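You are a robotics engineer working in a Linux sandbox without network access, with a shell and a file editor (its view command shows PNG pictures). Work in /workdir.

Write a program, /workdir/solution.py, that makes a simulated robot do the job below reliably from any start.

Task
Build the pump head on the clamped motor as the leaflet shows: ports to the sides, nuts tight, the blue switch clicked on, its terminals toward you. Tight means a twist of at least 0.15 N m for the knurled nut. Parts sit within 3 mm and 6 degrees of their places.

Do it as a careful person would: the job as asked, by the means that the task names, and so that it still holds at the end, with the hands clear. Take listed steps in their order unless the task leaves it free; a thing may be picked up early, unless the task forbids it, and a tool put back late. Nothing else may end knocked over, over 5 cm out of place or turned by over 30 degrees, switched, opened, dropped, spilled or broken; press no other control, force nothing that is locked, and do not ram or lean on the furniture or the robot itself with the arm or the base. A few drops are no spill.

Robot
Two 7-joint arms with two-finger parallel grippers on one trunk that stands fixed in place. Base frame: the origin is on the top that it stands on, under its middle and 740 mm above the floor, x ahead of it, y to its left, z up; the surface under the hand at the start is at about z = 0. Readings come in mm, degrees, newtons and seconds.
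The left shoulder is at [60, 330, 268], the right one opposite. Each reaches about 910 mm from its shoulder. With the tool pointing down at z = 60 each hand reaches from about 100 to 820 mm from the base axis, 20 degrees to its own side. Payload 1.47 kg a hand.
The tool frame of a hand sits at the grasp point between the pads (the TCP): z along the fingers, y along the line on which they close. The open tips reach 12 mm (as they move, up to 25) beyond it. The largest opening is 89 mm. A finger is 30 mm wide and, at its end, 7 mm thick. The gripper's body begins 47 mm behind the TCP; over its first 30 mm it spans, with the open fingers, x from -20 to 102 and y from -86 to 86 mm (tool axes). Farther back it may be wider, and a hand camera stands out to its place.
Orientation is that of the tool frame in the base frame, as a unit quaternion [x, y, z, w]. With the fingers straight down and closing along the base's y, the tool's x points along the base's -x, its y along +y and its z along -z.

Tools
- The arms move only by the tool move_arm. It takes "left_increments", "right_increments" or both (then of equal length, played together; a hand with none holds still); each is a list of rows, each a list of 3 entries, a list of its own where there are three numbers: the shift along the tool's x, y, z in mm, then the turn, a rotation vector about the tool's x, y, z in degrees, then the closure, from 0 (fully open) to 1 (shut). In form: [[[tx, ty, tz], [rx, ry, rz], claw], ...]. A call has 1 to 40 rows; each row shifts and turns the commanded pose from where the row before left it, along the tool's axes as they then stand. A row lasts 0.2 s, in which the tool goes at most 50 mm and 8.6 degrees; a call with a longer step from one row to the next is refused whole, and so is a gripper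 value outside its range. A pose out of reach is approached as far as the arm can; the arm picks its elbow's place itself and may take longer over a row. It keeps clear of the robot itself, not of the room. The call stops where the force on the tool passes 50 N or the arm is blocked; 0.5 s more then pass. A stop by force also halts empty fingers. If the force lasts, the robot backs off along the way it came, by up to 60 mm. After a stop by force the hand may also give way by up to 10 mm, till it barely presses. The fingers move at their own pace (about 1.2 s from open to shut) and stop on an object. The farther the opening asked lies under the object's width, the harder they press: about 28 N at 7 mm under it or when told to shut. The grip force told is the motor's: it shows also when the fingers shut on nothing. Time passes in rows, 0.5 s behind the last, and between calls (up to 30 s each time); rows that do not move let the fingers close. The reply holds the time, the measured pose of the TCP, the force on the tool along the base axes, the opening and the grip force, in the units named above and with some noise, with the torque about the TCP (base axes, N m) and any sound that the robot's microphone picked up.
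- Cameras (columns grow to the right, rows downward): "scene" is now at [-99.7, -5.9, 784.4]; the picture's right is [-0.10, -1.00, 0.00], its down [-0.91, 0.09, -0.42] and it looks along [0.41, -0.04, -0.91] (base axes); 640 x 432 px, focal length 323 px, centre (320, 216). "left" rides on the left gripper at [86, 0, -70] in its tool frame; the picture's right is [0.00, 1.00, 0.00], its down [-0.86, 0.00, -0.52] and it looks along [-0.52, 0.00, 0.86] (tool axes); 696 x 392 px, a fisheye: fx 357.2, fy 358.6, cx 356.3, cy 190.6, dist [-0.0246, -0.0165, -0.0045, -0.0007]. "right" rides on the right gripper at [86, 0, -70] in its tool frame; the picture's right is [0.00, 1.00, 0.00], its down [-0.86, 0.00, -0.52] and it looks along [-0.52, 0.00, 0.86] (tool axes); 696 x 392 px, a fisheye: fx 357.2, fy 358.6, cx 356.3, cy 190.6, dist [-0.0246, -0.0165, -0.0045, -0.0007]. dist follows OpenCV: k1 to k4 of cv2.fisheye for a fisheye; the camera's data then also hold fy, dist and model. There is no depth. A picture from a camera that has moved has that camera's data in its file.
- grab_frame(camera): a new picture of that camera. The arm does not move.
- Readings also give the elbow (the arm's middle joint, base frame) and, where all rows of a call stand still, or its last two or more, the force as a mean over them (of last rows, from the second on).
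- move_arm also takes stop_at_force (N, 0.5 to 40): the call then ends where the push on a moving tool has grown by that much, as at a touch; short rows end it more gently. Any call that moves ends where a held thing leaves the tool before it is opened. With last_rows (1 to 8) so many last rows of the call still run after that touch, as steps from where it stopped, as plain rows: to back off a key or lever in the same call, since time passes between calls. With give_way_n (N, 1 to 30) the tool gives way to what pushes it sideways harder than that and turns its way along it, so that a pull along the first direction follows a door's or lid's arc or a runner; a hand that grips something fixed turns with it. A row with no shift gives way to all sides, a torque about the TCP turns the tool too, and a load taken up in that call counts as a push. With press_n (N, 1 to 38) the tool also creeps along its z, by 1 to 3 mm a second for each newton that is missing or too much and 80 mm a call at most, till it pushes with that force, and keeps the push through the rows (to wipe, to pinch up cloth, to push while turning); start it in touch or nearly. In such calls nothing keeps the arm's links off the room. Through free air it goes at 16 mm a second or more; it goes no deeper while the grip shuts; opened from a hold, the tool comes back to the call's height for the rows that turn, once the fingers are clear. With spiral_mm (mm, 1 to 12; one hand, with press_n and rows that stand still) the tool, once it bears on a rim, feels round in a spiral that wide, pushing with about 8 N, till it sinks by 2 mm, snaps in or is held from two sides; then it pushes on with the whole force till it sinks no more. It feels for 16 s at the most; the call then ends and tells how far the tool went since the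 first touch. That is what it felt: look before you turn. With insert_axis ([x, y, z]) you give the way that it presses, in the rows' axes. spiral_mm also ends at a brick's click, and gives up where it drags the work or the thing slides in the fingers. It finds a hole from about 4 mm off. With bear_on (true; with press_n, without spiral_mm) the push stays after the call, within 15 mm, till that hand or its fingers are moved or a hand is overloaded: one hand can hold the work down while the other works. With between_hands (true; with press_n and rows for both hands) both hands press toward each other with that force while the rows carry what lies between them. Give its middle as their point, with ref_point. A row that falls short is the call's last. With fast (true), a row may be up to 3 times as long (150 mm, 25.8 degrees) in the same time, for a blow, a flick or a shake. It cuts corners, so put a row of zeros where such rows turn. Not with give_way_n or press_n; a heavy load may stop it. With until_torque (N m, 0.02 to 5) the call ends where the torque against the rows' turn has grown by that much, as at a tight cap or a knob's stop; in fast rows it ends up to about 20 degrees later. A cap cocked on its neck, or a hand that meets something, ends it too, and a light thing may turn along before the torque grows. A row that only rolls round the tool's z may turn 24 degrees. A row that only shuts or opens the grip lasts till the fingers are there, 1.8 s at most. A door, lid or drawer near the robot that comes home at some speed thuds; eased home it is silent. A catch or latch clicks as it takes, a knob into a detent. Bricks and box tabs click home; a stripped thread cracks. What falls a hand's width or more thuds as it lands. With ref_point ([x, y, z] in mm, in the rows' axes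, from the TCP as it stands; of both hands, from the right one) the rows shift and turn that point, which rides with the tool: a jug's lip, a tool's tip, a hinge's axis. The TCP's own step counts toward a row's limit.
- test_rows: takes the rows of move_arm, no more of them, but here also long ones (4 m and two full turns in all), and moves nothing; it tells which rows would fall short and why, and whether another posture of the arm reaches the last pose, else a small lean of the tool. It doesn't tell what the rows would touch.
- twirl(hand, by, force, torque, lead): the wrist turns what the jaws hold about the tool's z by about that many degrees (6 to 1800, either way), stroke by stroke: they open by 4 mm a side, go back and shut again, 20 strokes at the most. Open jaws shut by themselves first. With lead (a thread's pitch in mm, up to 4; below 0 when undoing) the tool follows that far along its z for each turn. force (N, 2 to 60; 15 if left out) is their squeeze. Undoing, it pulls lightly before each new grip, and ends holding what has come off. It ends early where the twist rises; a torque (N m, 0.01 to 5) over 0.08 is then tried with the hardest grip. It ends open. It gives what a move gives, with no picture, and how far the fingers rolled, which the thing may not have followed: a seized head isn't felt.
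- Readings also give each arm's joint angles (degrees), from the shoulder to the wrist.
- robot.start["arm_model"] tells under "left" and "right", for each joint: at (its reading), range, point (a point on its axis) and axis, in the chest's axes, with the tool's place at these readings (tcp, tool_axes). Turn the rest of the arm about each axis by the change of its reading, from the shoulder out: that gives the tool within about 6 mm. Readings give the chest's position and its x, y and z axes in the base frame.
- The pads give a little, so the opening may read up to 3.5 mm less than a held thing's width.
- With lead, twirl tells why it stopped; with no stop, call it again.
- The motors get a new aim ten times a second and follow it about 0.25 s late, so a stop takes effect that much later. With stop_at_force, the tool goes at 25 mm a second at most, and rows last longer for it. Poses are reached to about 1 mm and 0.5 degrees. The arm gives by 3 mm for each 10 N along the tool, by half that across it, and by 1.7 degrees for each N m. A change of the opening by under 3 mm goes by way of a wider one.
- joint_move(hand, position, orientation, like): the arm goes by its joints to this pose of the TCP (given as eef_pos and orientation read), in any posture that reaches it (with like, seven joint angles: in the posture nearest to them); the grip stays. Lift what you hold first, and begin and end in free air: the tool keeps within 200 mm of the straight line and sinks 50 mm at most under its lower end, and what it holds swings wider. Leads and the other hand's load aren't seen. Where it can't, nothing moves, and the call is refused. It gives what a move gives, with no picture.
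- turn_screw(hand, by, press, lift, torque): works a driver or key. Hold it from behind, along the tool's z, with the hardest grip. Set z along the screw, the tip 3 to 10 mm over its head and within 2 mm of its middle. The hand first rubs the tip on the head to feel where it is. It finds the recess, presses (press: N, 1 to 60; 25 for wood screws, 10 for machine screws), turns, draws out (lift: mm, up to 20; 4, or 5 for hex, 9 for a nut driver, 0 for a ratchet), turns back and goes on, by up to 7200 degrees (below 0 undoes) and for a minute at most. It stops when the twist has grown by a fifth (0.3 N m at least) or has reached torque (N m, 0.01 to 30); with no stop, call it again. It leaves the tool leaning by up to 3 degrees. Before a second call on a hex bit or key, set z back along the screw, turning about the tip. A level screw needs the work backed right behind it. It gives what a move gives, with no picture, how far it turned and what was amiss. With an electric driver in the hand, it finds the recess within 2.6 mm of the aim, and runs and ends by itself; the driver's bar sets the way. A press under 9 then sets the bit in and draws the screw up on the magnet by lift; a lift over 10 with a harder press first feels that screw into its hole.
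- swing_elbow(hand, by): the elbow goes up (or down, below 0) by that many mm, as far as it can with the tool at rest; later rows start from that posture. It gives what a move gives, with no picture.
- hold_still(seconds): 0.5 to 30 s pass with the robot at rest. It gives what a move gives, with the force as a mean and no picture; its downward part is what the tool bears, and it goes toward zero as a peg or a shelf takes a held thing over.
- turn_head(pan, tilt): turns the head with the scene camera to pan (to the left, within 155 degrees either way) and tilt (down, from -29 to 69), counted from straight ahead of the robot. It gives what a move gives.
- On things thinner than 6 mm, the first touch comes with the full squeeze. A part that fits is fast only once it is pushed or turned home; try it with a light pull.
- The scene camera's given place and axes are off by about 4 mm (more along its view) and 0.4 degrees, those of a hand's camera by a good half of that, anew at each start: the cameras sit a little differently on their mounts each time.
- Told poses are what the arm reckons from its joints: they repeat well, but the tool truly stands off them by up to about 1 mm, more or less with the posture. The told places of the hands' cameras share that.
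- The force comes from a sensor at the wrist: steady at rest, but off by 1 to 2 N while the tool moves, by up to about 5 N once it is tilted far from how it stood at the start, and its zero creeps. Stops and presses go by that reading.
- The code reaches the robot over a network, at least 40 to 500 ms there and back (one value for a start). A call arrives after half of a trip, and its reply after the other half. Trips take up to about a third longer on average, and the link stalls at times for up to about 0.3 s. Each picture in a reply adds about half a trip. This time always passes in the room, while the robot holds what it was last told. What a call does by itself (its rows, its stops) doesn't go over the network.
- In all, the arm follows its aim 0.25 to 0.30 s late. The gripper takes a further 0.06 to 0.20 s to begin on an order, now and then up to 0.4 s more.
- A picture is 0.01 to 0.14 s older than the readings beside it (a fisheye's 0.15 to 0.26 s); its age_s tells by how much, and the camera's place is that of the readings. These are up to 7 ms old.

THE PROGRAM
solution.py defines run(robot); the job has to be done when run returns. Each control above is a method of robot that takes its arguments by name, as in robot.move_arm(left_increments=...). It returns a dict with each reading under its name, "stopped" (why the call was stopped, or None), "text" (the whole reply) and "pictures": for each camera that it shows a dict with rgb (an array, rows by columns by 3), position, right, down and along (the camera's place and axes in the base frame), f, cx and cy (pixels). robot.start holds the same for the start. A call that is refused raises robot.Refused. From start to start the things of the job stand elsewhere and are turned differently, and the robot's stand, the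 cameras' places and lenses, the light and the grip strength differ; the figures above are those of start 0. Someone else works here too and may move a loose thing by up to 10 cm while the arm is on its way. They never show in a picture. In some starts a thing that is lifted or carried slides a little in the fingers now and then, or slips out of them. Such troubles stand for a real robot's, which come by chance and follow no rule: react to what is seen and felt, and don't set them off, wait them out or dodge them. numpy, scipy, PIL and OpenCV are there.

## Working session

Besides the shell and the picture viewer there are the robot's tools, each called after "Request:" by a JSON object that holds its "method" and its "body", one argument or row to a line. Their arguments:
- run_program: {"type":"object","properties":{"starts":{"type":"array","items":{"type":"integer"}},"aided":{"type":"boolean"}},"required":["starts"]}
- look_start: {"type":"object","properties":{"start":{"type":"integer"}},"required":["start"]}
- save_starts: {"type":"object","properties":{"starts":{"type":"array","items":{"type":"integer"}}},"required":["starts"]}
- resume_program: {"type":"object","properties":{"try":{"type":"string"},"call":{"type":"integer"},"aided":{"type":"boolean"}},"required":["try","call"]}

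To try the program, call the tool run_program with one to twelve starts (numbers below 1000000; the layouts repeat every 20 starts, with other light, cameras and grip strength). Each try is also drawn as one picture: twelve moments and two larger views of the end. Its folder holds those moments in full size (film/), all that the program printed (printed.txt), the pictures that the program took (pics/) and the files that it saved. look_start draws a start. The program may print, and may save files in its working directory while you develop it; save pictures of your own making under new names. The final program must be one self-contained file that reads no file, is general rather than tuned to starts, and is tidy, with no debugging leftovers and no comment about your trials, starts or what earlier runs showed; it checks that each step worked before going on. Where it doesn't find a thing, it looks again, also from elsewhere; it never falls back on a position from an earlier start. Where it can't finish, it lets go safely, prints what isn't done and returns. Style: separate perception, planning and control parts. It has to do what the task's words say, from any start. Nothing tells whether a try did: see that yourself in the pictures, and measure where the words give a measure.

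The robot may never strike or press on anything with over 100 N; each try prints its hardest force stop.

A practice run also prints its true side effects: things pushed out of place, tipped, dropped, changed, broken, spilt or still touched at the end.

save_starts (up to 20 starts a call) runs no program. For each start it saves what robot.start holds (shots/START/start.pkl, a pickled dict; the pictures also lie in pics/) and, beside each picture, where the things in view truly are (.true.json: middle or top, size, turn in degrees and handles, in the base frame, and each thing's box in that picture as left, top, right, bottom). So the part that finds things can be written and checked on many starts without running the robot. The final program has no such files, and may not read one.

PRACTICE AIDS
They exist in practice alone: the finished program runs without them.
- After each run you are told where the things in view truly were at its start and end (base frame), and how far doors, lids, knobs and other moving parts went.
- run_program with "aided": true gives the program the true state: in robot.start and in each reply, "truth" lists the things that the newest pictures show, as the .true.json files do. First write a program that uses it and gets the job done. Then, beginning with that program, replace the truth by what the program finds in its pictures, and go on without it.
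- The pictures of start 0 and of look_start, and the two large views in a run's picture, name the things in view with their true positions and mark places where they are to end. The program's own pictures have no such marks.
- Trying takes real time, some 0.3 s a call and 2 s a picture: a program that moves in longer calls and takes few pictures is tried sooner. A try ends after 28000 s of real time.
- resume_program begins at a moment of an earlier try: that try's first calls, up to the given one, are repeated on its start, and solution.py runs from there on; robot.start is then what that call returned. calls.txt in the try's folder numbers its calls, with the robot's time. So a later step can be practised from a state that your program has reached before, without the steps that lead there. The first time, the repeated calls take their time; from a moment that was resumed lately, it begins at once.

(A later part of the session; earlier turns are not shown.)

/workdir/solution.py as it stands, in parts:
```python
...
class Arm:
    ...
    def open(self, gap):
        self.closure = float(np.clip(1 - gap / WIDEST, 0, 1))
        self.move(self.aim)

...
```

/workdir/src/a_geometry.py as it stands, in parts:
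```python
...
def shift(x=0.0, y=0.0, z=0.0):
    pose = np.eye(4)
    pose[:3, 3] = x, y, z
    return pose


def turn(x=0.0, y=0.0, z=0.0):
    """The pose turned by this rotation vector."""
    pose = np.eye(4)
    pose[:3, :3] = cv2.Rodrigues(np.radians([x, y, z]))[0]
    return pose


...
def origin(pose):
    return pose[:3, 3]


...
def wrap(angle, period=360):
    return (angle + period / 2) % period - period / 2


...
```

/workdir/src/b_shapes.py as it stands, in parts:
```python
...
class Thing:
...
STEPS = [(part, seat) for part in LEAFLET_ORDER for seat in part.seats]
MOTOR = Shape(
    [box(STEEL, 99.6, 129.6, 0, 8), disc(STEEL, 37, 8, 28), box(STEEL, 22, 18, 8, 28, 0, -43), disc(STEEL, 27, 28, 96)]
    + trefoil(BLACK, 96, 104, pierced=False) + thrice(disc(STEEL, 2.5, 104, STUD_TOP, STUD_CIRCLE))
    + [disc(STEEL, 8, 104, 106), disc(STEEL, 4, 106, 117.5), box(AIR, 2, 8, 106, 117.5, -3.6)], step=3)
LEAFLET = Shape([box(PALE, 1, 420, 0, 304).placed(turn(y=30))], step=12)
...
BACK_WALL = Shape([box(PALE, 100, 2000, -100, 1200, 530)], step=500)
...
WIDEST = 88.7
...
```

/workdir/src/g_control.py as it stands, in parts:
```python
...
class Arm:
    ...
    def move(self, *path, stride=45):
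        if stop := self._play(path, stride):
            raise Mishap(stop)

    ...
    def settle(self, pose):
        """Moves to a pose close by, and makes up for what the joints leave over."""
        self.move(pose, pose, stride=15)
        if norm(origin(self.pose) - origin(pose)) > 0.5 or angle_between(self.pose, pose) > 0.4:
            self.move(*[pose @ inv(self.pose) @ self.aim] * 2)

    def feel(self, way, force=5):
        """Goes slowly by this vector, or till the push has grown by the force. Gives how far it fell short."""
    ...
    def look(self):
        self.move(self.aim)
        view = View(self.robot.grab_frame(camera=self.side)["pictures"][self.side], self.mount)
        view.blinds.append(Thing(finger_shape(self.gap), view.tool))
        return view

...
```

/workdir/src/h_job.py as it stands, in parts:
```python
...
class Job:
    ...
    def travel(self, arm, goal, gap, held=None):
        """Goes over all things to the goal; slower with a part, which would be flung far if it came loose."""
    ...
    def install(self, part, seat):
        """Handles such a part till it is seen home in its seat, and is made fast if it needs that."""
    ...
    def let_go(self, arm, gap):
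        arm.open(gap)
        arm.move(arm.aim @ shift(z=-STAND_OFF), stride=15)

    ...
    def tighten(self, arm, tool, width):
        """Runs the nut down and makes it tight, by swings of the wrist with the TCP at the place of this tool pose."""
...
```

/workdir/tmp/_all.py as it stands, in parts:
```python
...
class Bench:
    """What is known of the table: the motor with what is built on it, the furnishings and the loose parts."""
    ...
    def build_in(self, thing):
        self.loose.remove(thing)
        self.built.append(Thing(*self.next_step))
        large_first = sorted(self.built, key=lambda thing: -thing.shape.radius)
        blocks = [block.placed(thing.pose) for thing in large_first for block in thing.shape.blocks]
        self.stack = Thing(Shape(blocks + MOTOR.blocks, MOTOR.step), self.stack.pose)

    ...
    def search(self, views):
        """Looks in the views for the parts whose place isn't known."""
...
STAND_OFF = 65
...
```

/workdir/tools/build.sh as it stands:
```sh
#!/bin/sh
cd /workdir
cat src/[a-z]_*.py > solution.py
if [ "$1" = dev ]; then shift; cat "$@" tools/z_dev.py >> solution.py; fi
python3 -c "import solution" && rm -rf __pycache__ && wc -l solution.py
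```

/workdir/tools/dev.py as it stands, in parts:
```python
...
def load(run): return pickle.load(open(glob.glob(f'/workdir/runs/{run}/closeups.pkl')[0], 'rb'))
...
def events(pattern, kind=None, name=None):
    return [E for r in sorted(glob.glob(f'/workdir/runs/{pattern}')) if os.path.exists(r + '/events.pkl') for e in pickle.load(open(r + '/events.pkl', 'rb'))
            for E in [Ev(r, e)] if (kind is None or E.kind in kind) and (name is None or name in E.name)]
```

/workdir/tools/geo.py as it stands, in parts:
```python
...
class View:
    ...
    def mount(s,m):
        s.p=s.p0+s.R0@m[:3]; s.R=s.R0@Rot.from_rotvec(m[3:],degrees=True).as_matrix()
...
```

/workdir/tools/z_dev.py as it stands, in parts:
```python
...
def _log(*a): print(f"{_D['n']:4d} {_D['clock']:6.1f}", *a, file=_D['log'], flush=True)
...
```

```bash
cd /workdir; for s in 317 310 311; do echo == $s; grep -E " twirl |RECHECK|on_seat knurled" runs/032_start$s/log.txt | grep -v -E "twirl 2[0-9][0-9].* 15 0.12 .*rolled.* 2[0-9][0-9]" | grep -v None | sed -E 's/  +/ /g; s/ q \[[^]]*\]//; s/d \[.*\| TRUE/TRUE/' | cut -c1-330 | tail -22; done
```

```text
== 317
 408 896.6 . twirl 220.0 15 0.12 0.8 l [335.0, -0.2, 196.0] F [0.1, 0.0, -0.6] gap 29.6 fingers rolled: 174.0 strokes: 3 stopped: the twist at the wrist rose to the torque asked for
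 410 912.1 . twirl 90.0 15 0.2 0.8 l [335.1, -0.8, 195.5] F [0.1, -0.1, -0.6] gap 30.4 fingers rolled: 10.0 strokes: 2 stopped: the twist at the wrist rose to the torque asked for
 412 926.7 . twirl 90.0 15 0.22 0.8 l [335.1, -0.8, 195.3] F [0.3, -0.1, -0.6] gap 30.4 fingers rolled: 17.0 strokes: 2 stopped: the twist at the wrist rose to the torque asked for
 417 932.2 on_seat knurled nut TRUE [-1.1 -0.2 -0.5] yaw 142.0 tilt 0 z 161.0
 462 1136.8 . twirl 220.0 15 0.12 0.8 r [282.9, 31.5, 195.6] F [0.1, 1.2, -0.6] gap 29.6 fingers rolled: 174.0 strokes: 3 stopped: the twist at the wrist rose to the torque asked for
 464 1152.3 . twirl 90.0 15 0.2 0.8 r [282.9, 30.9, 196.2] F [0.2, 1.1, -0.8] gap 30.4 fingers rolled: 10.0 strokes: 2 stopped: the twist at the wrist rose to the torque asked for
 466 1167.8 . twirl 90.0 15 0.22 0.8 r [283.8, 31.0, 196.2] F [0.4, 1.2, -0.6] gap 30.8 fingers rolled: 30.0 strokes: 2 stopped: the twist at the wrist rose to the torque asked for
 471 1173.4 on_seat knurled nut TRUE [-1.6 -0.6 -0.5] yaw -1.0 tilt 0 z 161.0
 512 1367.4 . twirl 220.0 15 0.12 0.8 r [282.5, -29.6, 195.6] F [0.8, 1.6, -0.8] gap 29.6 fingers rolled: 174.0 strokes: 3 stopped: the twist at the wrist rose to the torque asked for
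 514 1382.7 . twirl 90.0 15 0.2 0.8 r [284.4, -30.0, 196.2] F [0.6, 1.7, -0.8] gap 29.6 fingers rolled: 10.0 strokes: 2 stopped: the twist at the wrist rose to the torque asked for
 516 1397.5 . twirl 90.0 15 0.22 0.8 r [283.4, -30.0, 196.1] F [0.6, 1.6, -0.8] gap 30.4 fingers rolled: 16.0 strokes: 2 stopped: the twist at the wrist rose to the torque asked for
 521 1403.1 on_seat knurled nut TRUE [-0.5 -0. -0.5] yaw 10.0 tilt 0 z 161.0
 532 1440.9 . twirl 90.0 15 0.15 0.8 l [335.0, -1.2, 194.7] F [0.3, 0.2, -0.3] gap 30.4 fingers rolled: 1.0 strokes: 2 stopped: the twist at the wrist rose to the torque asked for
 536 1444.9 RECHECK 0.0 True 52.0 44.0
 547 1482.0 . twirl 90.0 15 0.15 0.8 r [283.5, 31.2, 196.0] F [0.9, 1.5, -1.1] gap 29.6 fingers rolled: 1.0 strokes: 2 stopped: the twist at the wrist rose to the torque asked for
 551 1486.1 RECHECK 0.0 True -91.0 -91.0
 559 1511.4 . twirl 90.0 15 0.15 0.8 r [284.2, -29.9, 195.0] F [0.9, 1.5, -1.0] gap 30.8 fingers rolled: 1.0 strokes: 2 stopped: the twist at the wrist rose to the torque asked for
 563 1515.5 RECHECK 0.0 True -80.0 -80.0
== 310
 397 793.5 . twirl 220.0 15 0.12 0.8 r [335.1, -149.9, 197.3] F [-0.3, 0.2, 0.4] gap 29.7 fingers rolled: 175.0 strokes: 3 stopped: the twist at the wrist rose to the torque asked for
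 399 808.6 . twirl 90.0 15 0.2 0.8 r [334.1, -149.0, 197.4] F [0.1, 0.1, 0.0] gap 29.7 fingers rolled: 2.0 strokes: 2 stopped: the twist at the wrist rose to the torque asked for
 401 822.6 . twirl 90.0 15 0.22 0.8 r [334.3, -148.9, 197.2] F [0.0, 0.0, 0.3] gap 30.8 fingers rolled: 1.0 strokes: 2 stopped: the twist at the wrist rose to the torque asked for
 406 827.7 on_seat knurled nut TRUE [ 1.2 -0.4 -0.5] yaw -130.0 tilt 0 z 161.0
 448 1011.4 . twirl 220.0 15 0.12 0.8 r [282.3, -119.9, 195.9] F [0.0, -0.1, 0.0] gap 29.7 fingers rolled: 153.0 strokes: 3 stopped: the twist at the wrist rose to the torque asked for
 450 1026.5 . twirl 90.0 15 0.2 0.8 r [281.6, -118.8, 196.9] F [0.3, -0.2, 0.4] gap 29.7 fingers rolled: 1.0 strokes: 2 stopped: the twist at the wrist rose to the torque asked for
 452 1041.0 . twirl 90.0 15 0.22 0.8 r [281.6, -118.8, 196.8] F [0.2, 0.0, 0.3] gap 30.4 fingers rolled: 17.0 strokes: 2 stopped: the twist at the wrist rose to the torque asked for
 457 1046.1 on_seat knurled nut TRUE [ 1.7 -0.5 -0.5] yaw -2.0 tilt 0 z 161.0
 499 1227.7 . twirl 220.0 15 0.12 0.8 r [282.8, -180.3, 196.8] F [0.2, -0.5, 0.3] gap 29.7 fingers rolled: 175.0 strokes: 3 stopped: the twist at the wrist rose to the torque asked for
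 501 1243.7 . twirl 90.0 15 0.2 0.8 r [281.7, -178.8, 196.6] F [-0.1, -0.3, 0.2] gap 29.7 fingers rolled: 2.0 strokes: 2 stopped: the twist at the wrist rose to the torque asked for
 503 1258.2 . twirl 90.0 15 0.22 0.8 r [281.7, -178.9, 197.0] F [0.0, -0.5, 0.4] gap 30.8 fingers rolled: 21.0 strokes: 2 stopped: the twist at the wrist rose to the torque asked for
 508 1263.2 on_seat knurled nut TRUE [ 0.6 0.1 -0.5] yaw 75.0 tilt 0 z 161.0
 517 1290.1 . twirl 90.0 15 0.15 0.8 r [333.1, -148.4, 196.3] F [0.1, -0.4, 0.2] gap 30.8 fingers rolled: 0.0 strokes: 2 stopped: the twist at the wrist rose to the torque asked for
 521 1293.9 RECHECK 0.0 True 140.0 148.0
 530 1319.3 . twirl 90.0 15 0.15 0.8 r [281.9, -119.1, 195.7] F [0.2, -0.3, 0.1] gap 29.9 fingers rolled: 1.0 strokes: 2 stopped: the twist at the wrist rose to the torque asked for
 534 1323.0 RECHECK 0.0 True -92.0 -92.0
 542 1346.9 . twirl 90.0 15 0.15 0.8 r [281.1, -179.2, 196.1] F [0.0, -0.4, 0.3] gap 29.7 fingers rolled: 1.0 strokes: 2 stopped: the twist at the wrist rose to the torque asked for
 546 1350.6 RECHECK 0.0 True -15.0 -16.0
== 311
 424 920.2 . twirl 220.0 15 0.12 0.8 r [335.5, 50.2, 196.5] F [0.1, 0.2, -0.2] gap 29.6 fingers rolled: 175.0 strokes: 3 stopped: the twist at the wrist rose to the torque asked for
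 426 936.2 . twirl 90.0 15 0.2 0.8 r [336.6, 48.9, 196.8] F [0.1, 0.7, -0.5] gap 30.3 fingers rolled: 21.0 strokes: 2 stopped: the twist at the wrist rose to the torque asked for
 428 951.4 . twirl 90.0 15 0.22 0.8 r [336.0, 49.6, 196.2] F [0.3, 0.0, -0.3] gap 29.6 fingers rolled: 28.0 strokes: 2 stopped: the twist at the wrist rose to the torque asked for
 433 957.0 on_seat knurled nut TRUE [-1.7 0. -0.5] yaw 2.0 tilt 0 z 161.0
 477 1160.5 . twirl 220.0 15 0.12 0.8 r [284.3, 80.0, 196.3] F [-0.1, 0.4, -0.2] gap 30.3 fingers rolled: 27.0 strokes: 2 stopped: the twist at the wrist rose to the torque asked for
 479 1175.0 . twirl 90.0 15 0.2 0.8 r [283.8, 80.0, 196.7] F [0.1, 0.2, 0.2] gap 30.3 fingers rolled: 11.0 strokes: 2 stopped: the twist at the wrist rose to the torque asked for
 481 1194.1 . twirl 90.0 15 0.22 0.8 r [282.9, 80.4, 196.1] F [0.3, 0.2, -0.2] gap 30.7 fingers rolled: 90.0 strokes: 3
 486 1200.6 on_seat knurled nut TRUE [-2.3 -0.5 -0.5] yaw 39.0 tilt 0 z 161.0
 528 1393.1 . twirl 220.0 15 0.12 0.8 r [282.9, 19.7, 195.0] F [-0.1, 0.2, -0.5] gap 30.3 fingers rolled: 175.0 strokes: 3 stopped: the twist at the wrist rose to the torque asked for
 530 1408.4 . twirl 90.0 15 0.2 0.8 r [284.3, 18.7, 196.0] F [0.1, 0.4, -0.4] gap 30.3 fingers rolled: 10.0 strokes: 2 stopped: the twist at the wrist rose to the torque asked for
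 532 1422.8 . twirl 90.0 15 0.22 0.8 r [284.0, 19.2, 195.8] F [-0.3, 0.3, -0.5] gap 30.3 fingers rolled: 1.0 strokes: 2 stopped: the twist at the wrist rose to the torque asked for
 537 1428.4 on_seat knurled nut TRUE [-2.1 0.2 -0.5] yaw -75.0 tilt 0 z 161.0
 544 1453.8 . twirl 90.0 15 0.15 0.8 r [336.8, 49.7, 195.6] F [0.3, 0.6, -1.1] gap 29.6 fingers rolled: 1.0 strokes: 2 stopped: the twist at the wrist rose to the torque asked for
 548 1457.8 RECHECK 0.0 True -88.0 -92.0
 556 1483.1 . twirl 90.0 15 0.15 0.8 r [284.6, 80.2, 195.7] F [-0.4, 0.2, -0.8] gap 29.6 fingers rolled: 1.0 strokes: 2 stopped: the twist at the wrist rose to the torque asked for
 560 1487.2 RECHECK 0.0 True -51.0 -53.0
 568 1512.1 . twirl 90.0 15 0.15 0.8 r [285.2, 19.3, 195.3] F [-0.3, 0.4, -1.0] gap 30.7 fingers rolled: 0.0 strokes: 2 stopped: the twist at the wrist rose to the torque asked for
 572 1516.2 RECHECK 0.0 True -165.0 -165.0
```

```bash
cd /workdir; sed -n 395,400p runs/032_start310/calls.txt; cat > exp/nutlib.py <<'E'
import numpy as np
from scipy.spatial.transform import Rotation as R
class N:
    def __init__(s, robot, side):
        s.r, s.side = robot, side; s.f = open('log.txt', 'w'); s.last = robot.start
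        s.p = np.array(robot.start[side + '_eef_pos']); s.cl = 1 - robot.start[side + '_finger_gap'] / 88.7
        t = robot.grab_frame(camera=side); print(s.nut(t), file=s.f); s.show('start', robot.start)
    def nut(s, r): return min((t for t in r['truth'] if t['name'] == 'knurled nut'), key=lambda t: np.linalg.norm(np.array(t['centre'][:2]) - s.p[:2]))
    def show(s, tag, r):
        s.last = r; d = s.side; m = R.from_quat(r[d + '_orientation']).as_matrix()
        ex = [l[:70] for l in r['text'].split('\n') if l.startswith(('fingers rolled', 'stopped', 'heard', 'strokes'))]
        try: y = s.nut(r)['yaw']
        except Exception: y = None
        print(f"{tag:10s} t {r['clock']:.1f} tool {np.degrees(np.arctan2(m[1,0], m[0,0])):.1f} nut {y} T {r[d+'_ft_torque'][2]} F {r[d+'_contact_force']} p {r[d+'_eef_pos']} gap {r[d+'_finger_gap']} g {r[d+'_grasp_force']}", *ex, file=s.f, flush=True); return r
    def roll(s, deg, n=1, **k): return s.show(f"roll{deg}x{n} {k.get('until_torque','')}", s.r.move_arm(**{s.side + '_increments': [[[0, 0, 0], [0, 0, deg], s.cl]] * n}, **k))
    def grip(s, cl): s.cl = cl; return s.roll(0)
    def twirl(s, by, tq, force=15):
        r = s.show(f'tw{by} {tq}', s.r.twirl(hand=s.side, by=by, force=force, torque=tq, lead=0.8 if by > 0 else -0.8)); s.cl = 1 - r[s.side + '_finger_gap'] / 88.7; return r
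E
cat exp/nutlib.py - > solution.py <<'E'
def run(robot):
    n = N(robot, 'right')
    for tq in (0.2, 0.22, 0.15, 0.15):
        n.twirl(90, tq)
    for k in range(6):
        n.roll(-5); n.twirl(90, 0.15)
    for k in range(7):
        n.roll(-5); n.grip(1.0); n.grip(0.66)
    n.grip(1.0)
    for k in range(12): n.roll(-3)
    for k in range(22): n.roll(3)
    n.grip(0.66)
E
```

```text
395 772.4 s twirl
396 776.2 s move_arm
397 793.5 s twirl
398 796.4 s move_arm
399 808.6 s twirl
400 810.0 s move_arm
```

Request:
{"method": "resume_program", "body": {
  "try": "032_start310",
  "call": 398,
  "aided": true
}}

```text
start 310: the program ran to its end; ended at 985 s after 74 calls; force stops 0; side effects: none; picture: runs/033_start310/film.png
truly, at the start (base frame, mm): cam bearing middle [482.0, 100.0, 6.0], turned -153.0 degrees; drive housing middle [307.0, 24.0, 12.0], turned -38.0 degrees; pump diaphragm middle [226.0, 152.0, 6.0], turned -100.0 degrees; valve plate middle [325.0, 279.0, 6.0], turned -108.0 degrees; check valve middle [380.0, -96.0, 9.0], turned -118.0 degrees; check valve middle [389.0, -162.0, 9.0], turned 170.0 degrees; check valve middle [422.0, -139.0, 9.0], turned 166.0 degrees; head cover middle [185.0, -110.0, 12.0], turned 110.0 degrees; knurled nut middle [263.0, -561.0, 11.0], turned -154.0 degrees; knurled nut middle [400.0, -261.0, 11.0], turned 136.0 degrees; knurled nut middle [419.0, -571.0, 11.0], turned -43.0 degrees; pressure switch middle [151.0, -585.0, 13.0], turned 150.0 degrees; leaflet middle [564.0, -249.0, 133.0], turned -88.0 degrees
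truly, at the end (base frame, mm): cam bearing middle [300.0, -152.0, 112.0], turned -90.0 degrees; drive housing middle [308.0, -149.0, 116.0], turned -90.0 degrees; pump diaphragm middle [308.0, -150.0, 125.0], turned -90.0 degrees; valve plate middle [296.0, -156.0, 137.0], turned 150.0 degrees; check valve middle [307.0, -162.0, 144.0], turned -119.0 degrees; check valve middle [285.0, -150.0, 144.0], turned -174.0 degrees; check valve middle [307.0, -136.0, 144.0], turned 167.0 degrees; head cover middle [307.0, -150.0, 155.0], turned -90.0 degrees; knurled nut middle [263.0, -561.0, 11.0], turned -154.0 degrees; knurled nut middle [335.0, -150.0, 171.0], turned 135.0 degrees; knurled nut middle [419.0, -571.0, 11.0], turned -43.0 degrees; pressure switch middle [151.0, -585.0, 13.0], turned 150.0 degrees; leaflet middle [564.0, -249.0, 133.0], turned -88.0 degrees
```

```bash
cd /workdir; cut -c1-200 runs/033*/log.txt | sed 's/the twist at the wrist rose to the//'
```

```text
{'name': 'knurled nut', 'centre': [335.0, -150.0, 171.0], 'size': [20.0, 20.0, 21.0], 'yaw': 154.0, 'tilt': 0, 'foot_top_z': [161.0, 182.0]}
start      t 796.4 tool 143.6 nut 154.0 T 0.0 F [-0.1, -0.1, 0.2] p [333.2, -149.6, 197.1] gap 29.7 g 0.1
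tw90 0.2   t 809.0 tool 129.4 nut 145.0 T 0.01 F [0.1, 0.2, 0.1] p [334.2, -149.0, 197.6] gap 29.7 g 0.0 fingers rolled: 1.0 strokes: 2 stopped:  torque asked for
tw90 0.22  t 821.3 tool 121.8 nut 138.0 T 0.01 F [0.1, 0.3, 0.2] p [334.6, -149.3, 197.4] gap 29.7 g 0.0 fingers rolled: 1.0 strokes: 2 stopped:  torque asked for
tw90 0.15  t 833.0 tool 120.6 nut 136.0 T 0.0 F [-0.3, 0.1, 0.4] p [334.7, -149.3, 197.3] gap 29.7 g 0.1 fingers rolled: 0.0 strokes: 2 stopped:  torque asked for
tw90 0.15  t 845.0 tool 118.8 nut 135.0 T 0.0 F [0.1, 0.1, 0.2] p [334.7, -149.2, 197.1] gap 29.7 g 0.2 fingers rolled: 1.0 strokes: 2 stopped:  torque asked for
roll-5x1   t 846.0 tool 124.1 nut 135.0 T 0.0 F [-0.2, 0.2, 0.2] p [334.6, -149.4, 196.9] gap 29.7 g 0.0
tw90 0.15  t 858.5 tool 119.6 nut 135.0 T 0.01 F [0.0, 0.2, 0.1] p [334.6, -149.3, 196.7] gap 29.7 g 0.0 fingers rolled: 1.0 strokes: 2 stopped:  torque asked for
roll-5x1   t 859.4 tool 124.7 nut 135.0 T 0.0 F [-0.2, -0.2, 0.2] p [334.6, -149.4, 196.6] gap 29.7 g 0.0
tw90 0.15  t 871.9 tool 120.0 nut 135.0 T 0.0 F [0.0, 0.1, 0.3] p [334.6, -149.4, 196.5] gap 29.7 g 0.1 fingers rolled: 1.0 strokes: 2 stopped:  torque asked for
roll-5x1   t 872.9 tool 125.1 nut 135.0 T 0.0 F [-0.1, 0.0, 0.4] p [334.6, -149.4, 196.4] gap 29.7 g 0.0
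tw90 0.15  t 884.4 tool 120.8 nut 136.0 T 0.0 F [0.1, 0.1, 0.4] p [334.8, -149.3, 196.3] gap 29.7 g 0.1 fingers rolled: 1.0 strokes: 2 stopped:  torque asked for
roll-5x1   t 885.4 tool 125.7 nut 136.0 T 0.01 F [0.0, 0.1, 0.2] p [334.9, -149.4, 196.3] gap 29.7 g 0.0
tw90 0.15  t 897.2 tool 121.1 nut 136.0 T 0.0 F [0.2, 0.1, 0.3] p [334.9, -149.5, 196.0] gap 29.7 g 0.0 fingers rolled: 1.0 strokes: 2 stopped:  torque asked for
roll-5x1   t 898.2 tool 125.9 nut 136.0 T 0.01 F [-0.1, 0.2, 0.3] p [335.0, -149.6, 195.9] gap 29.7 g 0.0
tw90 0.15  t 910.1 tool 120.2 nut 135.0 T 0.0 F [-0.2, 0.2, 0.1] p [335.0, -149.8, 195.6] gap 29.7 g 0.0 fingers rolled: 1.0 strokes: 2 stopped:  torque asked for
roll-5x1   t 911.1 tool 125.1 nut 135.0 T 0.0 F [0.1, 0.1, 0.2] p [335.1, -149.8, 195.6] gap 29.7 g 0.0
tw90 0.15  t 922.9 tool 120.7 nut 136.0 T 0.0 F [-0.3, -0.1, 0.2] p [335.1, -149.9, 195.4] gap 29.7 g 0.0 fingers rolled: 1.0 strokes: 2 stopped:  torque asked for
roll-5x1   t 923.9 tool 125.6 nut 136.0 T 0.0 F [0.1, 0.0, 0.2] p [335.2, -150.0, 195.3] gap 29.7 g 0.0
roll0x1    t 925.4 tool 125.6 nut 136.0 T -0.01 F [-0.9, -0.9, 1.1] p [335.2, -150.0, 195.2] gap 19.6 g 27.4
roll0x1    t 926.8 tool 125.6 nut 136.0 T 0.0 F [-0.1, -0.1, 0.1] p [335.2, -150.0, 195.2] gap 30.8 g 0.1
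roll-5x1   t 927.7 tool 130.5 nut 136.0 T 0.0 F [0.1, 0.1, 0.3] p [335.2, -150.0, 195.1] gap 30.8 g 0.1
roll0x1    t 929.1 tool 130.5 nut 136.0 T 0.01 F [0.2, 0.3, 0.6] p [335.2, -150.0, 195.1] gap 20.0 g 27.9
roll0x1    t 930.5 tool 130.5 nut 136.0 T 0.01 F [0.0, 0.2, 0.5] p [335.2, -150.0, 195.1] gap 29.9 g 0.0
roll-5x1   t 931.4 tool 135.6 nut 136.0 T 0.01 F [0.0, -0.1, 0.1] p [335.2, -150.0, 194.9] gap 29.9 g 0.0
roll0x1    t 932.8 tool 135.6 nut 136.0 T 0.01 F [0.0, -0.1, 0.2] p [335.2, -150.0, 195.0] gap 20.0 g 27.9
roll0x1    t 934.1 tool 135.6 nut 136.0 T 0.01 F [0.0, 0.0, 0.3] p [335.2, -150.0, 194.9] gap 29.9 g 0.0
roll-5x1   t 935.1 tool 140.6 nut 136.0 T 0.01 F [0.0, -0.2, 0.5] p [334.9, -149.9, 195.8] gap 29.9 g 0.1
roll0x1    t 936.7 tool 140.6 nut 136.0 T 0.01 F [-0.4, 0.0, 0.2] p [335.0, -149.9, 194.6] gap 20.0 g 28.1
roll0x1    t 937.8 tool 140.6 nut 136.0 T 0.01 F [-0.1, 0.0, 0.2] p [335.0, -150.0, 195.9] gap 29.9 g 0.0
roll-5x1   t 938.8 tool 145.6 nut 136.0 T 0.01 F [0.2, 0.1, 0.2] p [335.1, -150.2, 195.6] gap 29.9 g 0.1
roll0x1    t 940.4 tool 145.6 nut 136.0 T -0.01 F [1.0, 0.8, 0.2] p [335.1, -150.1, 195.6] gap 19.6 g 28.2
roll0x1    t 941.5 tool 145.6 nut 136.0 T 0.01 F [0.1, 0.1, 0.1] p [335.0, -150.1, 195.5] gap 30.8 g 0.2
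roll-5x1   t 942.5 tool 150.3 nut 136.0 T 0.01 F [-0.1, -0.3, 0.3] p [335.0, -150.1, 195.5] gap 30.8 g 0.1
roll0x1    t 944.0 tool 150.6 nut 136.0 T 0.05 F [0.0, 0.1, 0.5] p [335.1, -150.1, 195.5] gap 19.1 g 27.7
roll0x1    t 945.6 tool 150.6 nut 136.0 T 0.01 F [0.1, -0.2, 0.2] p [335.1, -150.1, 195.4] gap 30.4 g 0.1
roll-5x1   t 946.6 tool 155.8 nut 136.0 T 0.0 F [-0.2, -0.2, 0.1] p [335.0, -149.8, 195.0] gap 30.4 g 0.0
roll0x1    t 947.9 tool 155.8 nut 136.0 T 0.0 F [0.0, 0.0, 0.1] p [335.0, -149.7, 195.0] gap 19.6 g 27.6
roll0x1    t 949.1 tool 155.8 nut 136.0 T 0.01 F [-0.2, -0.1, 0.2] p [335.0, -149.7, 195.0] gap 30.8 g 0.1
roll0x1    t 950.7 tool 155.8 nut 136.0 T -0.02 F [-0.3, -0.3, 0.4] p [335.0, -149.7, 195.0] gap 19.6 g 28.4
roll-3x1   t 951.6 tool 158.1 nut 138.0 T -0.15 F [-0.2, 0.1, 0.3] p [335.0, -149.7, 195.0] gap 19.6 g 28.1
roll-3x1   t 952.6 tool 161.2 nut 141.0 T -0.17 F [0.0, -0.2, 0.1] p [335.0, -149.7, 195.0] gap 19.6 g 28.5
roll-3x1   t 953.5 tool 164.3 nut 144.0 T -0.17 F [-0.6, -0.3, 0.4] p [335.0, -149.7, 195.0] gap 19.6 g 28.2
roll-3x1   t 954.5 tool 167.3 nut 147.0 T -0.14 F [-0.2, 0.4, 0.2] p [335.0, -149.7, 195.0] gap 19.6 g 27.9
roll-3x1   t 955.4 tool 170.4 nut 150.0 T -0.13 F [0.1, -0.3, 0.2] p [335.0, -149.7, 195.0] gap 19.6 g 28.1
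roll-3x1   t 956.4 tool 173.5 nut 153.0 T -0.09 F [-0.2, -0.3, 0.5] p [335.0, -149.8, 195.0] gap 19.6 g 28.2
roll-3x1   t 957.4 tool 176.2 nut 156.0 T -0.13 F [-0.4, 0.1, 0.4] p [335.0, -149.8, 195.0] gap 19.6 g 27.5
roll-3x1   t 958.3 tool 179.4 nut 159.0 T -0.09 F [0.3, -0.4, 0.4] p [335.0, -149.8, 195.0] gap 19.6 g 28.5
roll-3x1   t 959.3 tool -177.5 nut 162.0 T -0.1 F [-0.1, -0.3, 0.2] p [335.0, -149.8, 195.0] gap 19.6 g 27.9
roll-3x1   t 960.3 tool -174.7 nut 165.0 T -0.07 F [-0.5, 0.2, 0.1] p [335.0, -149.8, 195.0] gap 19.6 g 28.4
roll-3x1   t 961.2 tool -171.7 nut 168.0 T -0.06 F [-0.1, -0.1, 0.4] p [335.0, -149.8, 195.0] gap 19.6 g 27.7
roll-3x1   t 962.2 tool -168.6 nut 171.0 T -0.03 F [0.3, -0.3, 0.3] p [335.0, -149.8, 195.0] gap 19.6 g 27.6
roll3x1    t 963.2 tool -171.1 nut 170.0 T 0.07 F [0.1, 0.4, 0.3] p [335.0, -149.7, 195.0] gap 19.6 g 27.8
roll3x1    t 964.1 tool -174.2 nut 168.0 T 0.09 F [0.1, -0.1, 0.2] p [335.0, -149.7, 195.0] gap 19.6 g 27.8
roll3x1    t 965.1 tool -177.4 nut 165.0 T 0.11 F [0.1, -0.5, 0.6] p [335.0, -149.7, 195.0] gap 19.6 g 27.9
roll3x1    t 966.1 tool 179.7 nut 162.0 T 0.12 F [-0.3, 0.0, 0.5] p [335.0, -149.7, 195.0] gap 19.6 g 28.0
roll3x1    t 967.0 tool 176.8 nut 160.0 T 0.12 F [-0.4, 0.2, 0.6] p [335.0, -149.7, 195.0] gap 19.6 g 28.4
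roll3x1    t 968.0 tool 173.6 nut 157.0 T 0.11 F [0.3, -0.2, 0.5] p [335.0, -149.7, 195.0] gap 19.1 g 27.7
roll3x1    t 969.0 tool 170.7 nut 155.0 T 0.16 F [-0.1, -0.3, 0.6] p [335.0, -149.7, 195.0] gap 19.1 g 27.8
roll3x1    t 969.9 tool 167.7 nut 153.0 T 0.14 F [-0.1, -0.3, 0.5] p [335.0, -149.7, 195.0] gap 19.1 g 28.0
roll3x1    t 970.9 tool 164.7 nut 150.0 T 0.14 F [0.0, -0.6, 0.6] p [334.9, -149.7, 195.0] gap 19.1 g 27.9
roll3x1    t 971.8 tool 162.1 nut 148.0 T 0.15 F [-0.2, -0.8, 0.7] p [334.8, -149.7, 195.0] gap 19.1 g 27.6
roll3x1    t 972.8 tool 158.8 nut 145.0 T 0.19 F [0.1, 0.3, 0.2] p [334.8, -149.7, 195.0] gap 19.6 g 27.6
roll3x1    t 973.8 tool 155.9 nut 143.0 T 0.21 F [0.2, 0.0, 0.5] p [334.8, -149.7, 195.0] gap 19.6 g 28.0
roll3x1    t 974.7 tool 153.2 nut 141.0 T 0.2 F [0.3, -0.3, 0.8] p [334.8, -149.6, 195.0] gap 19.6 g 28.4
roll3x1    t 975.7 tool 150.2 nut 139.0 T 0.22 F [-0.1, 0.0, 0.5] p [334.7, -149.6, 195.0] gap 19.6 g 28.1
roll3x1    t 976.6 tool 146.9 nut 137.0 T 0.22 F [0.3, 0.3, 0.2] p [334.8, -149.6, 195.0] gap 19.6 g 27.8
roll3x1    t 977.6 tool 144.1 nut 136.0 T 0.21 F [0.0, -0.1, 0.3] p [334.6, -149.5, 195.0] gap 19.6 g 28.3
roll3x1    t 978.5 tool 141.0 nut 136.0 T 0.18 F [0.2, 0.4, 0.2] p [334.6, -149.4, 195.0] gap 20.0 g 28.0
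roll3x1    t 979.5 tool 138.1 nut 136.0 T 0.21 F [-0.1, -0.2, 0.1] p [334.6, -149.4, 194.9] gap 20.0 g 27.6
roll3x1    t 980.5 tool 134.8 nut 136.0 T 0.15 F [0.6, 0.4, 0.4] p [334.6, -149.4, 194.9] gap 20.0 g 27.6
roll3x1    t 981.5 tool 131.8 nut 135.0 T 0.15 F [-0.2, -0.2, 0.3] p [334.6, -149.3, 194.9] gap 20.0 g 28.0
roll3x1    t 982.5 tool 128.9 nut 135.0 T 0.11 F [0.3, 0.0, 0.3] p [334.6, -149.3, 194.9] gap 20.0 g 27.7
roll3x1    t 983.4 tool 125.5 nut 135.0 T 0.06 F [0.5, 0.4, 0.3] p [334.7, -149.4, 195.2] gap 19.6 g 27.1
roll0x1    t 985.1 tool 125.5 nut 135.0 T 0.01 F [0.3, -0.2, 0.2] p [334.7, -149.4, 195.2] gap 30.8 g 0.1
```

```bash
cd /workdir
cat > tools/nuts.py <<'E'
import glob,re,sys
for f in sorted(sum([glob.glob(f'/workdir/runs/{r}*/log.txt') for r in sys.argv[1:]],[])):
    out=[]; y0=None; lad=''; z0=None
    for l in open(f):
        if ' follow knurled' in l and 'TRUE' in l: y0=float(re.search(r'TRUE .* yaw (\S+)',l)[1]); lad=''; tot=0
        if ' twirl ' in l:
            t=float(l.split(' twirl ')[1].split()[2]); ok='torque asked for' in l; r=float(re.search(r'rolled: (\S+)',l)[1]); tot+=r
            if t>0.13: lad+=f"{t:.2f}"[2:]+('+' if ok else '-')
        if 'on_seat knurled' in l and 'None' not in l and lad and 'TRUE' in l:
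            y=float(re.search(r'TRUE .* yaw (\S+)',l)[1]); out.append(f'{(y0-y)%360:4.0f} {lad:14s}'); lad=''
    print(f.split('/')[3].ljust(13),*out)
E
python3 tools/nuts.py 023 026 027 028 030 032
```

```text
023_start10     27 20+22+           27 20+22+           28 20+22+        
023_start23     24 20+22+           27 20+22+           29 20+22+        
023_start27     33 20+22+           25 20+22+           32 20+22-        
023_start28     24 20+22+           28 20+22+           30 20+22+        
023_start31     17 20+22-           21 20+22-           24 20+22-        
023_start32     22 20-22-19+        23 20+22-           25 20+22-        
023_start36     36 20+22+           26 20+22+           27 20+22+        
023_start37     22 20+22-           24 20+22-           27 20+22-        
023_start39  
026_start39     20 20-22-19+        23 20+22-           20 20+22-        
026_start40     25 20+22-           25 20+22+           28 20+22+        
026_start41     21 20+22+           27 20+22-           27 20+22+        
026_start44     22 20+22+           27 20+22+           41 20+22+        
026_start45     25 20+22+           27 20+22+           34 20+22+        
026_start46     35 20+22-           27 20+22+           40 20+22+        
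026_start49     24 20+22+           27 20+22+           29 20+22+        
026_start53     23 20+22+           35 20+22+        
026_start54     28 20-22-19+        37 20+22-           25 20+22-        
026_start55     40 20+22+           26 20+22+           30 20+22+        
027_start53     23 20+22+           34 20+22+           28 20+22+        
027_start62     24 20+22+           43 20+22+           30 20+22+        
027_start63     21 20+22+           26 20+22+           29 20+22+        
027_start67     24 20+22+           29 20+22+           26 20+22+        
027_start68     20 20+22+           24 20+22-           27 20+22+        
027_start70    228 20+22+           28 20+22+           31 20+22+        
027_start71     24 20+22-           25 20+22+           27 20+22+        
027_start72     24 20+22+           28 20+22-           41 20+22+        
027_start76     35 20+22+           27 20+22-           27 20+22+        
027_start78     25 20+22+           26 20+22-           27 20+22-        
028_start200    22 20+22+           28 20+22+           33 20+22+        
028_start201    20 20+22-           24 20-22-19-18+     24 20+22-        
028_start204    22 20-22-19+        28 20-22-19-18+     27 20+22-        
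028_start205    24 20+22+           28 20+22+           31 20+22+        
028_start206    22 20+22+           26 20+22+           28 20+22+        
028_start208    17 20+22-           23 20-22-19+        26 20-22-19+     
028_start209    27 20+22+           27 20+22-           26 20+22+        
028_start213    24 20+22+           27 20+22+           29 20+22+        
028_start214    27 20+22+           25 20+22-           27 20+22-        
028_start215    28 20+22+           27 20+22+           30 20+22-        
028_start217    23 20+22+           27 20+22+           28 20+22+        
028_start219    21 20+22+           27 20+22-           27 20+22-        
030_start307    19 20+22+           26 20+22+           29 20+22+        
030_start308    25 20+22+           21 20+22+           33 20+22-        
032_start310    25 20+22+           26 20+22+           48 20+22+        
032_start311    23 20+22+           86 20+22-           26 20+22+        
032_start312    22 20+22+           28 20+22+           30 20+22+        
032_start313    27 20+22+           53 20+22+           28 20+22+        
032_start316    37 20+22+           26 20+22+           30 20+22+        
032_start317    21 20+22+           29 20+22+           27 20+22+        
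032_start318    24 20+22+           29 20+22+           32 20+22+        
032_start319    23 20-22-19+        25 20+22-           26 20+22-        
```

```bash
cd /workdir; python3 - <<'E'
import pickle,numpy as np
ev=pickle.load(open('runs/032_start310/events.pkl','rb'))
m={}
for e in ev:
    if e['kind'] in('follow','identify'):
        for v in e['views']: m[v[1]]=v[2]
e=[e for e in ev if e['kind']=='follow' and e['n']<398 and len(e['others'])>3][-1]
print([(n,p[:3,3].round()) for n,p in e['others']], m.keys())
A=lambda p:'np.array(%s)'%np.round(p,6).tolist()
stack=e['others'][0][1]; leaf=[p for n,p in e['others'] if n=='LEAFLET'][0]
loose=', '.join(f"Thing({'NUT' if 'nut' in n else 'SWITCH'}, {A(p)})" for n,p in e['others'] if n in('knurled nut','pressure switch'))
open('tmp/x_nut.py','w').write(f'''

_T = []
_tight = Job.tighten
def _tighten(self, arm, tool, width):
    _tight(self, arm, tool, width); _T.append((arm.side, arm.aim.copy()))
Job.tighten = _tighten
def _yaw(arm):
    return min((t for t in arm.reading['truth'] if t['name'] == 'knurled nut'), key=lambda t: norm(t['centre'][:2] - origin(arm.pose)[:2]))['yaw']
def _at(job, side, pose):
    arm = job.arm(side); job.travel(arm, pose @ shift(z=-STAND_OFF), 28); arm.look()
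    arm.settle(pose @ shift(z=-STAND_OFF)); arm.feel([0, 0, -STAND_OFF]); return arm
def _rolls(arm, step, count, until=999):
    y0 = _yaw(arm); out = []
    for _ in range(count):
        arm.move(arm.aim @ turn(z=step)); out.append(f"{{_yaw(arm):.0f}}:{{arm.reading[arm.side + '_ft_torque'][2]}}")
        if abs(wrap(_yaw(arm) - y0)) >= until: break
    _log('ROLLS', y0, *out)
def dev_main(robot):
    job = Job(robot); P = {A(stack)}
    job.bench = Bench(Thing(MOTOR, P), [Thing(LEAFLET, {A(leaf)}), Thing(BACK_WALL, P)])
    job.arms['left'].mount.error = {A(m['left'])}
    job.arms['right'].mount.error = {A(m['right'])}
    job.arms['left'].parked = True
    arm = job.arms['right']; arm.closure = 1 - arm.gap / WIDEST
    for part, seat in STEPS[:9]:
        t = Thing(part, P @ seat); job.bench.loose.append(t); job.bench.build_in(t)
    job.bench.loose = [{loose}]
    job.tighten(arm, arm.aim, 19.5); job.let_go(arm, arm.gap)
    for part, seat in STEPS[9:11]: job.install(part, seat)
    for side, pose in _T:
        arm = _at(job, side, pose); y = _yaw(arm); arm.open(0); _log('ROLLS before', y); _rolls(arm, 1, 8, 3); job.let_go(arm, 28)
    for side, pose in _T:
        arm = _at(job, side, pose); out = [_yaw(arm)]
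        for tq in (0.2, 0.22, 0.3):
            out += [arm.twirl(60, tq, 0.8), _yaw(arm)]; arm.move(pose)
        _log('ROLLS twirls', *out); job.let_go(arm, arm.gap)
    for side, pose in _T:
        arm = _at(job, side, pose); y = _yaw(arm); arm.open(0); _log('ROLLS before', y); _rolls(arm, 2, 14, 3); job.let_go(arm, 28)
    arm = _at(job, *_T[0]); arm.open(0); _rolls(arm, -4, 20); _rolls(arm, 4, 26); job.let_go(arm, 28)
''')
E
tools/build.sh dev tmp/x_nut.py
```

```text
[('STACK', array([ 299., -150.,    0.])), ('LEAFLET', array([ 468., -255.,    0.])), ('CARTON0', array([692., 331.,   0.])), ('STACK', array([ 302., -150.,    0.])), ('MAST', array([0., 0., 0.])), ('ARM_FOOT', array([ 60., 330.,   0.])), ('ARM_FOOT', array([  60., -330.,    0.])), ('pressure switch', array([ 149., -590.,    0.])), ('knurled nut', array([ 420., -571.,    0.])), ('knurled nut', array([ 262., -561.,    0.]))] dict_keys(['right', 'left'])
1926 solution.py
```

Request:
{"method": "resume_program", "body": {
  "try": "032_start310",
  "call": 398,
  "aided": true
}}

```text
start 310: the program ran to its end; ended at 1669 s after 341 calls; force stops 0; side effects: none; picture: runs/034_start310/film.png
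truly, at the start (base frame, mm): cam bearing middle [482.0, 100.0, 6.0], turned -153.0 degrees; drive housing middle [307.0, 24.0, 12.0], turned -38.0 degrees; pump diaphragm middle [226.0, 152.0, 6.0], turned -100.0 degrees; valve plate middle [325.0, 279.0, 6.0], turned -108.0 degrees; check valve middle [380.0, -96.0, 9.0], turned -118.0 degrees; check valve middle [389.0, -162.0, 9.0], turned 170.0 degrees; check valve middle [422.0, -139.0, 9.0], turned 166.0 degrees; head cover middle [185.0, -110.0, 12.0], turned 110.0 degrees; knurled nut middle [263.0, -561.0, 11.0], turned -154.0 degrees; knurled nut middle [400.0, -261.0, 11.0], turned 136.0 degrees; knurled nut middle [419.0, -571.0, 11.0], turned -43.0 degrees; pressure switch middle [151.0, -585.0, 13.0], turned 150.0 degrees; leaflet middle [564.0, -249.0, 133.0], turned -88.0 degrees
truly, at the end (base frame, mm): drive housing middle [308.0, -149.0, 116.0], turned -90.0 degrees; pump diaphragm middle [308.0, -150.0, 125.0], turned -90.0 degrees; valve plate middle [296.0, -156.0, 137.0], turned 150.0 degrees; head cover middle [307.0, -150.0, 155.0], turned -90.0 degrees; knurled nut middle [282.0, -120.0, 171.0], turned -101.0 degrees; knurled nut middle [335.0, -150.0, 171.0], turned 128.0 degrees; knurled nut middle [282.0, -180.0, 171.0], turned -14.0 degrees; pressure switch middle [151.0, -585.0, 13.0], turned 150.0 degrees; leaflet middle [564.0, -249.0, 133.0], turned -88.0 degrees
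```

```bash
cd /workdir; grep -E "ROLLS|MISHAP|Error|END" runs/034*/log.txt; grep "follow knurled" runs/034*/log.txt | sed 's/.*TRUE//'
```

```text
 120 1292.4 ROLLS before 140.0
 128 1300.1 ROLLS 140.0 140:0.15 140:0.16 140:0.17 139:0.12 139:0.16 139:0.15 139:0.14 139:0.13
 138 1316.7 ROLLS before -90.0
 146 1324.3 ROLLS -90.0 -90:0.16 -90:0.19 -91:0.13 -91:0.15 -91:0.14 -91:0.17 -92:0.14 -92:0.14
 156 1340.4 ROLLS before -8.0
 164 1348.0 ROLLS -8.0 -8:0.15 -8:0.16 -8:0.14 -8:0.15 -9:0.14 -9:0.14 -9:0.14 -9:0.11
 179 1402.9 ROLLS twirls 138.0 True 134.0 True 130.0 False 128.0
 194 1457.6 ROLLS twirls -92.0 True -95.0 True -98.0 False -99.0
 209 1511.0 ROLLS twirls -9.0 True -10.0 True -11.0 False -12.0
 221 1529.1 ROLLS before 128.0
 235 1542.5 ROLLS 128.0 128:0.18 128:0.23 128:0.21 127:0.21 127:0.19 127:0.2 127:0.17 127:0.17 126:0.15 126:0.15 126:0.07 126:0.1 126:0.09 126:0.08
 245 1560.2 ROLLS before -99.0
 259 1573.7 ROLLS -99.0 -99:0.2 -99:0.23 -100:0.24 -100:0.21 -100:0.19 -100:0.19 -101:0.16 -101:0.15 -101:0.13 -101:0.1 -101:0.1 -101:0.08 -101:0.08 -101:0.13
 269 1590.6 ROLLS before -12.0
 283 1604.3 ROLLS -12.0 -13:0.2 -13:0.18 -13:0.18 -13:0.16 -13:0.14 -13:0.12 -13:0.05 -13:0.08 -13:0.07 -13:0.11 -14:0.12 -14:0.18 -14:0.22 -14:0.25
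 313 1640.4 ROLLS 126.0 127:-0.2 127:-0.22 128:-0.13 128:-0.13 128:-0.11 128:-0.08 128:-0.1 129:-0.13 131:-0.2 135:-0.22 139:-0.13 143:-0.16 146:-0.09 150:-0.09 155:-0.07 159:-0.09 163:-0.05 167:-0.05 171:-0.04 175:-0.04
 339 1665.6 ROLLS 175.0 171:0.01 168:0.05 164:0.07 161:0.06 157:0.07 153:0.1 150:0.11 146:0.12 144:0.15 140:0.16 137:0.17 134:0.19 131:0.23 130:0.21 129:0.18 129:0.16 129:0.14 129:0.09 129:0.09 129:0.15 129:0.22 128:0.23 128:0.18 128:0.16 128:0.13 128:0.05
 341 1669.0 END real 1918 cpu 11 MB 174
 [1.3 0.7 0.3] yaw -65.0 tilt 1 z 0.0
 [ 0.6 -0.2 -0.6] yaw 24.0 tilt 1 z 174.0
 [0.9 0.8 0.3] yaw 47.0 tilt 0 z 0.0
 [0.6 0.1 0.1] yaw 123.0 tilt 0 z 174.0
```

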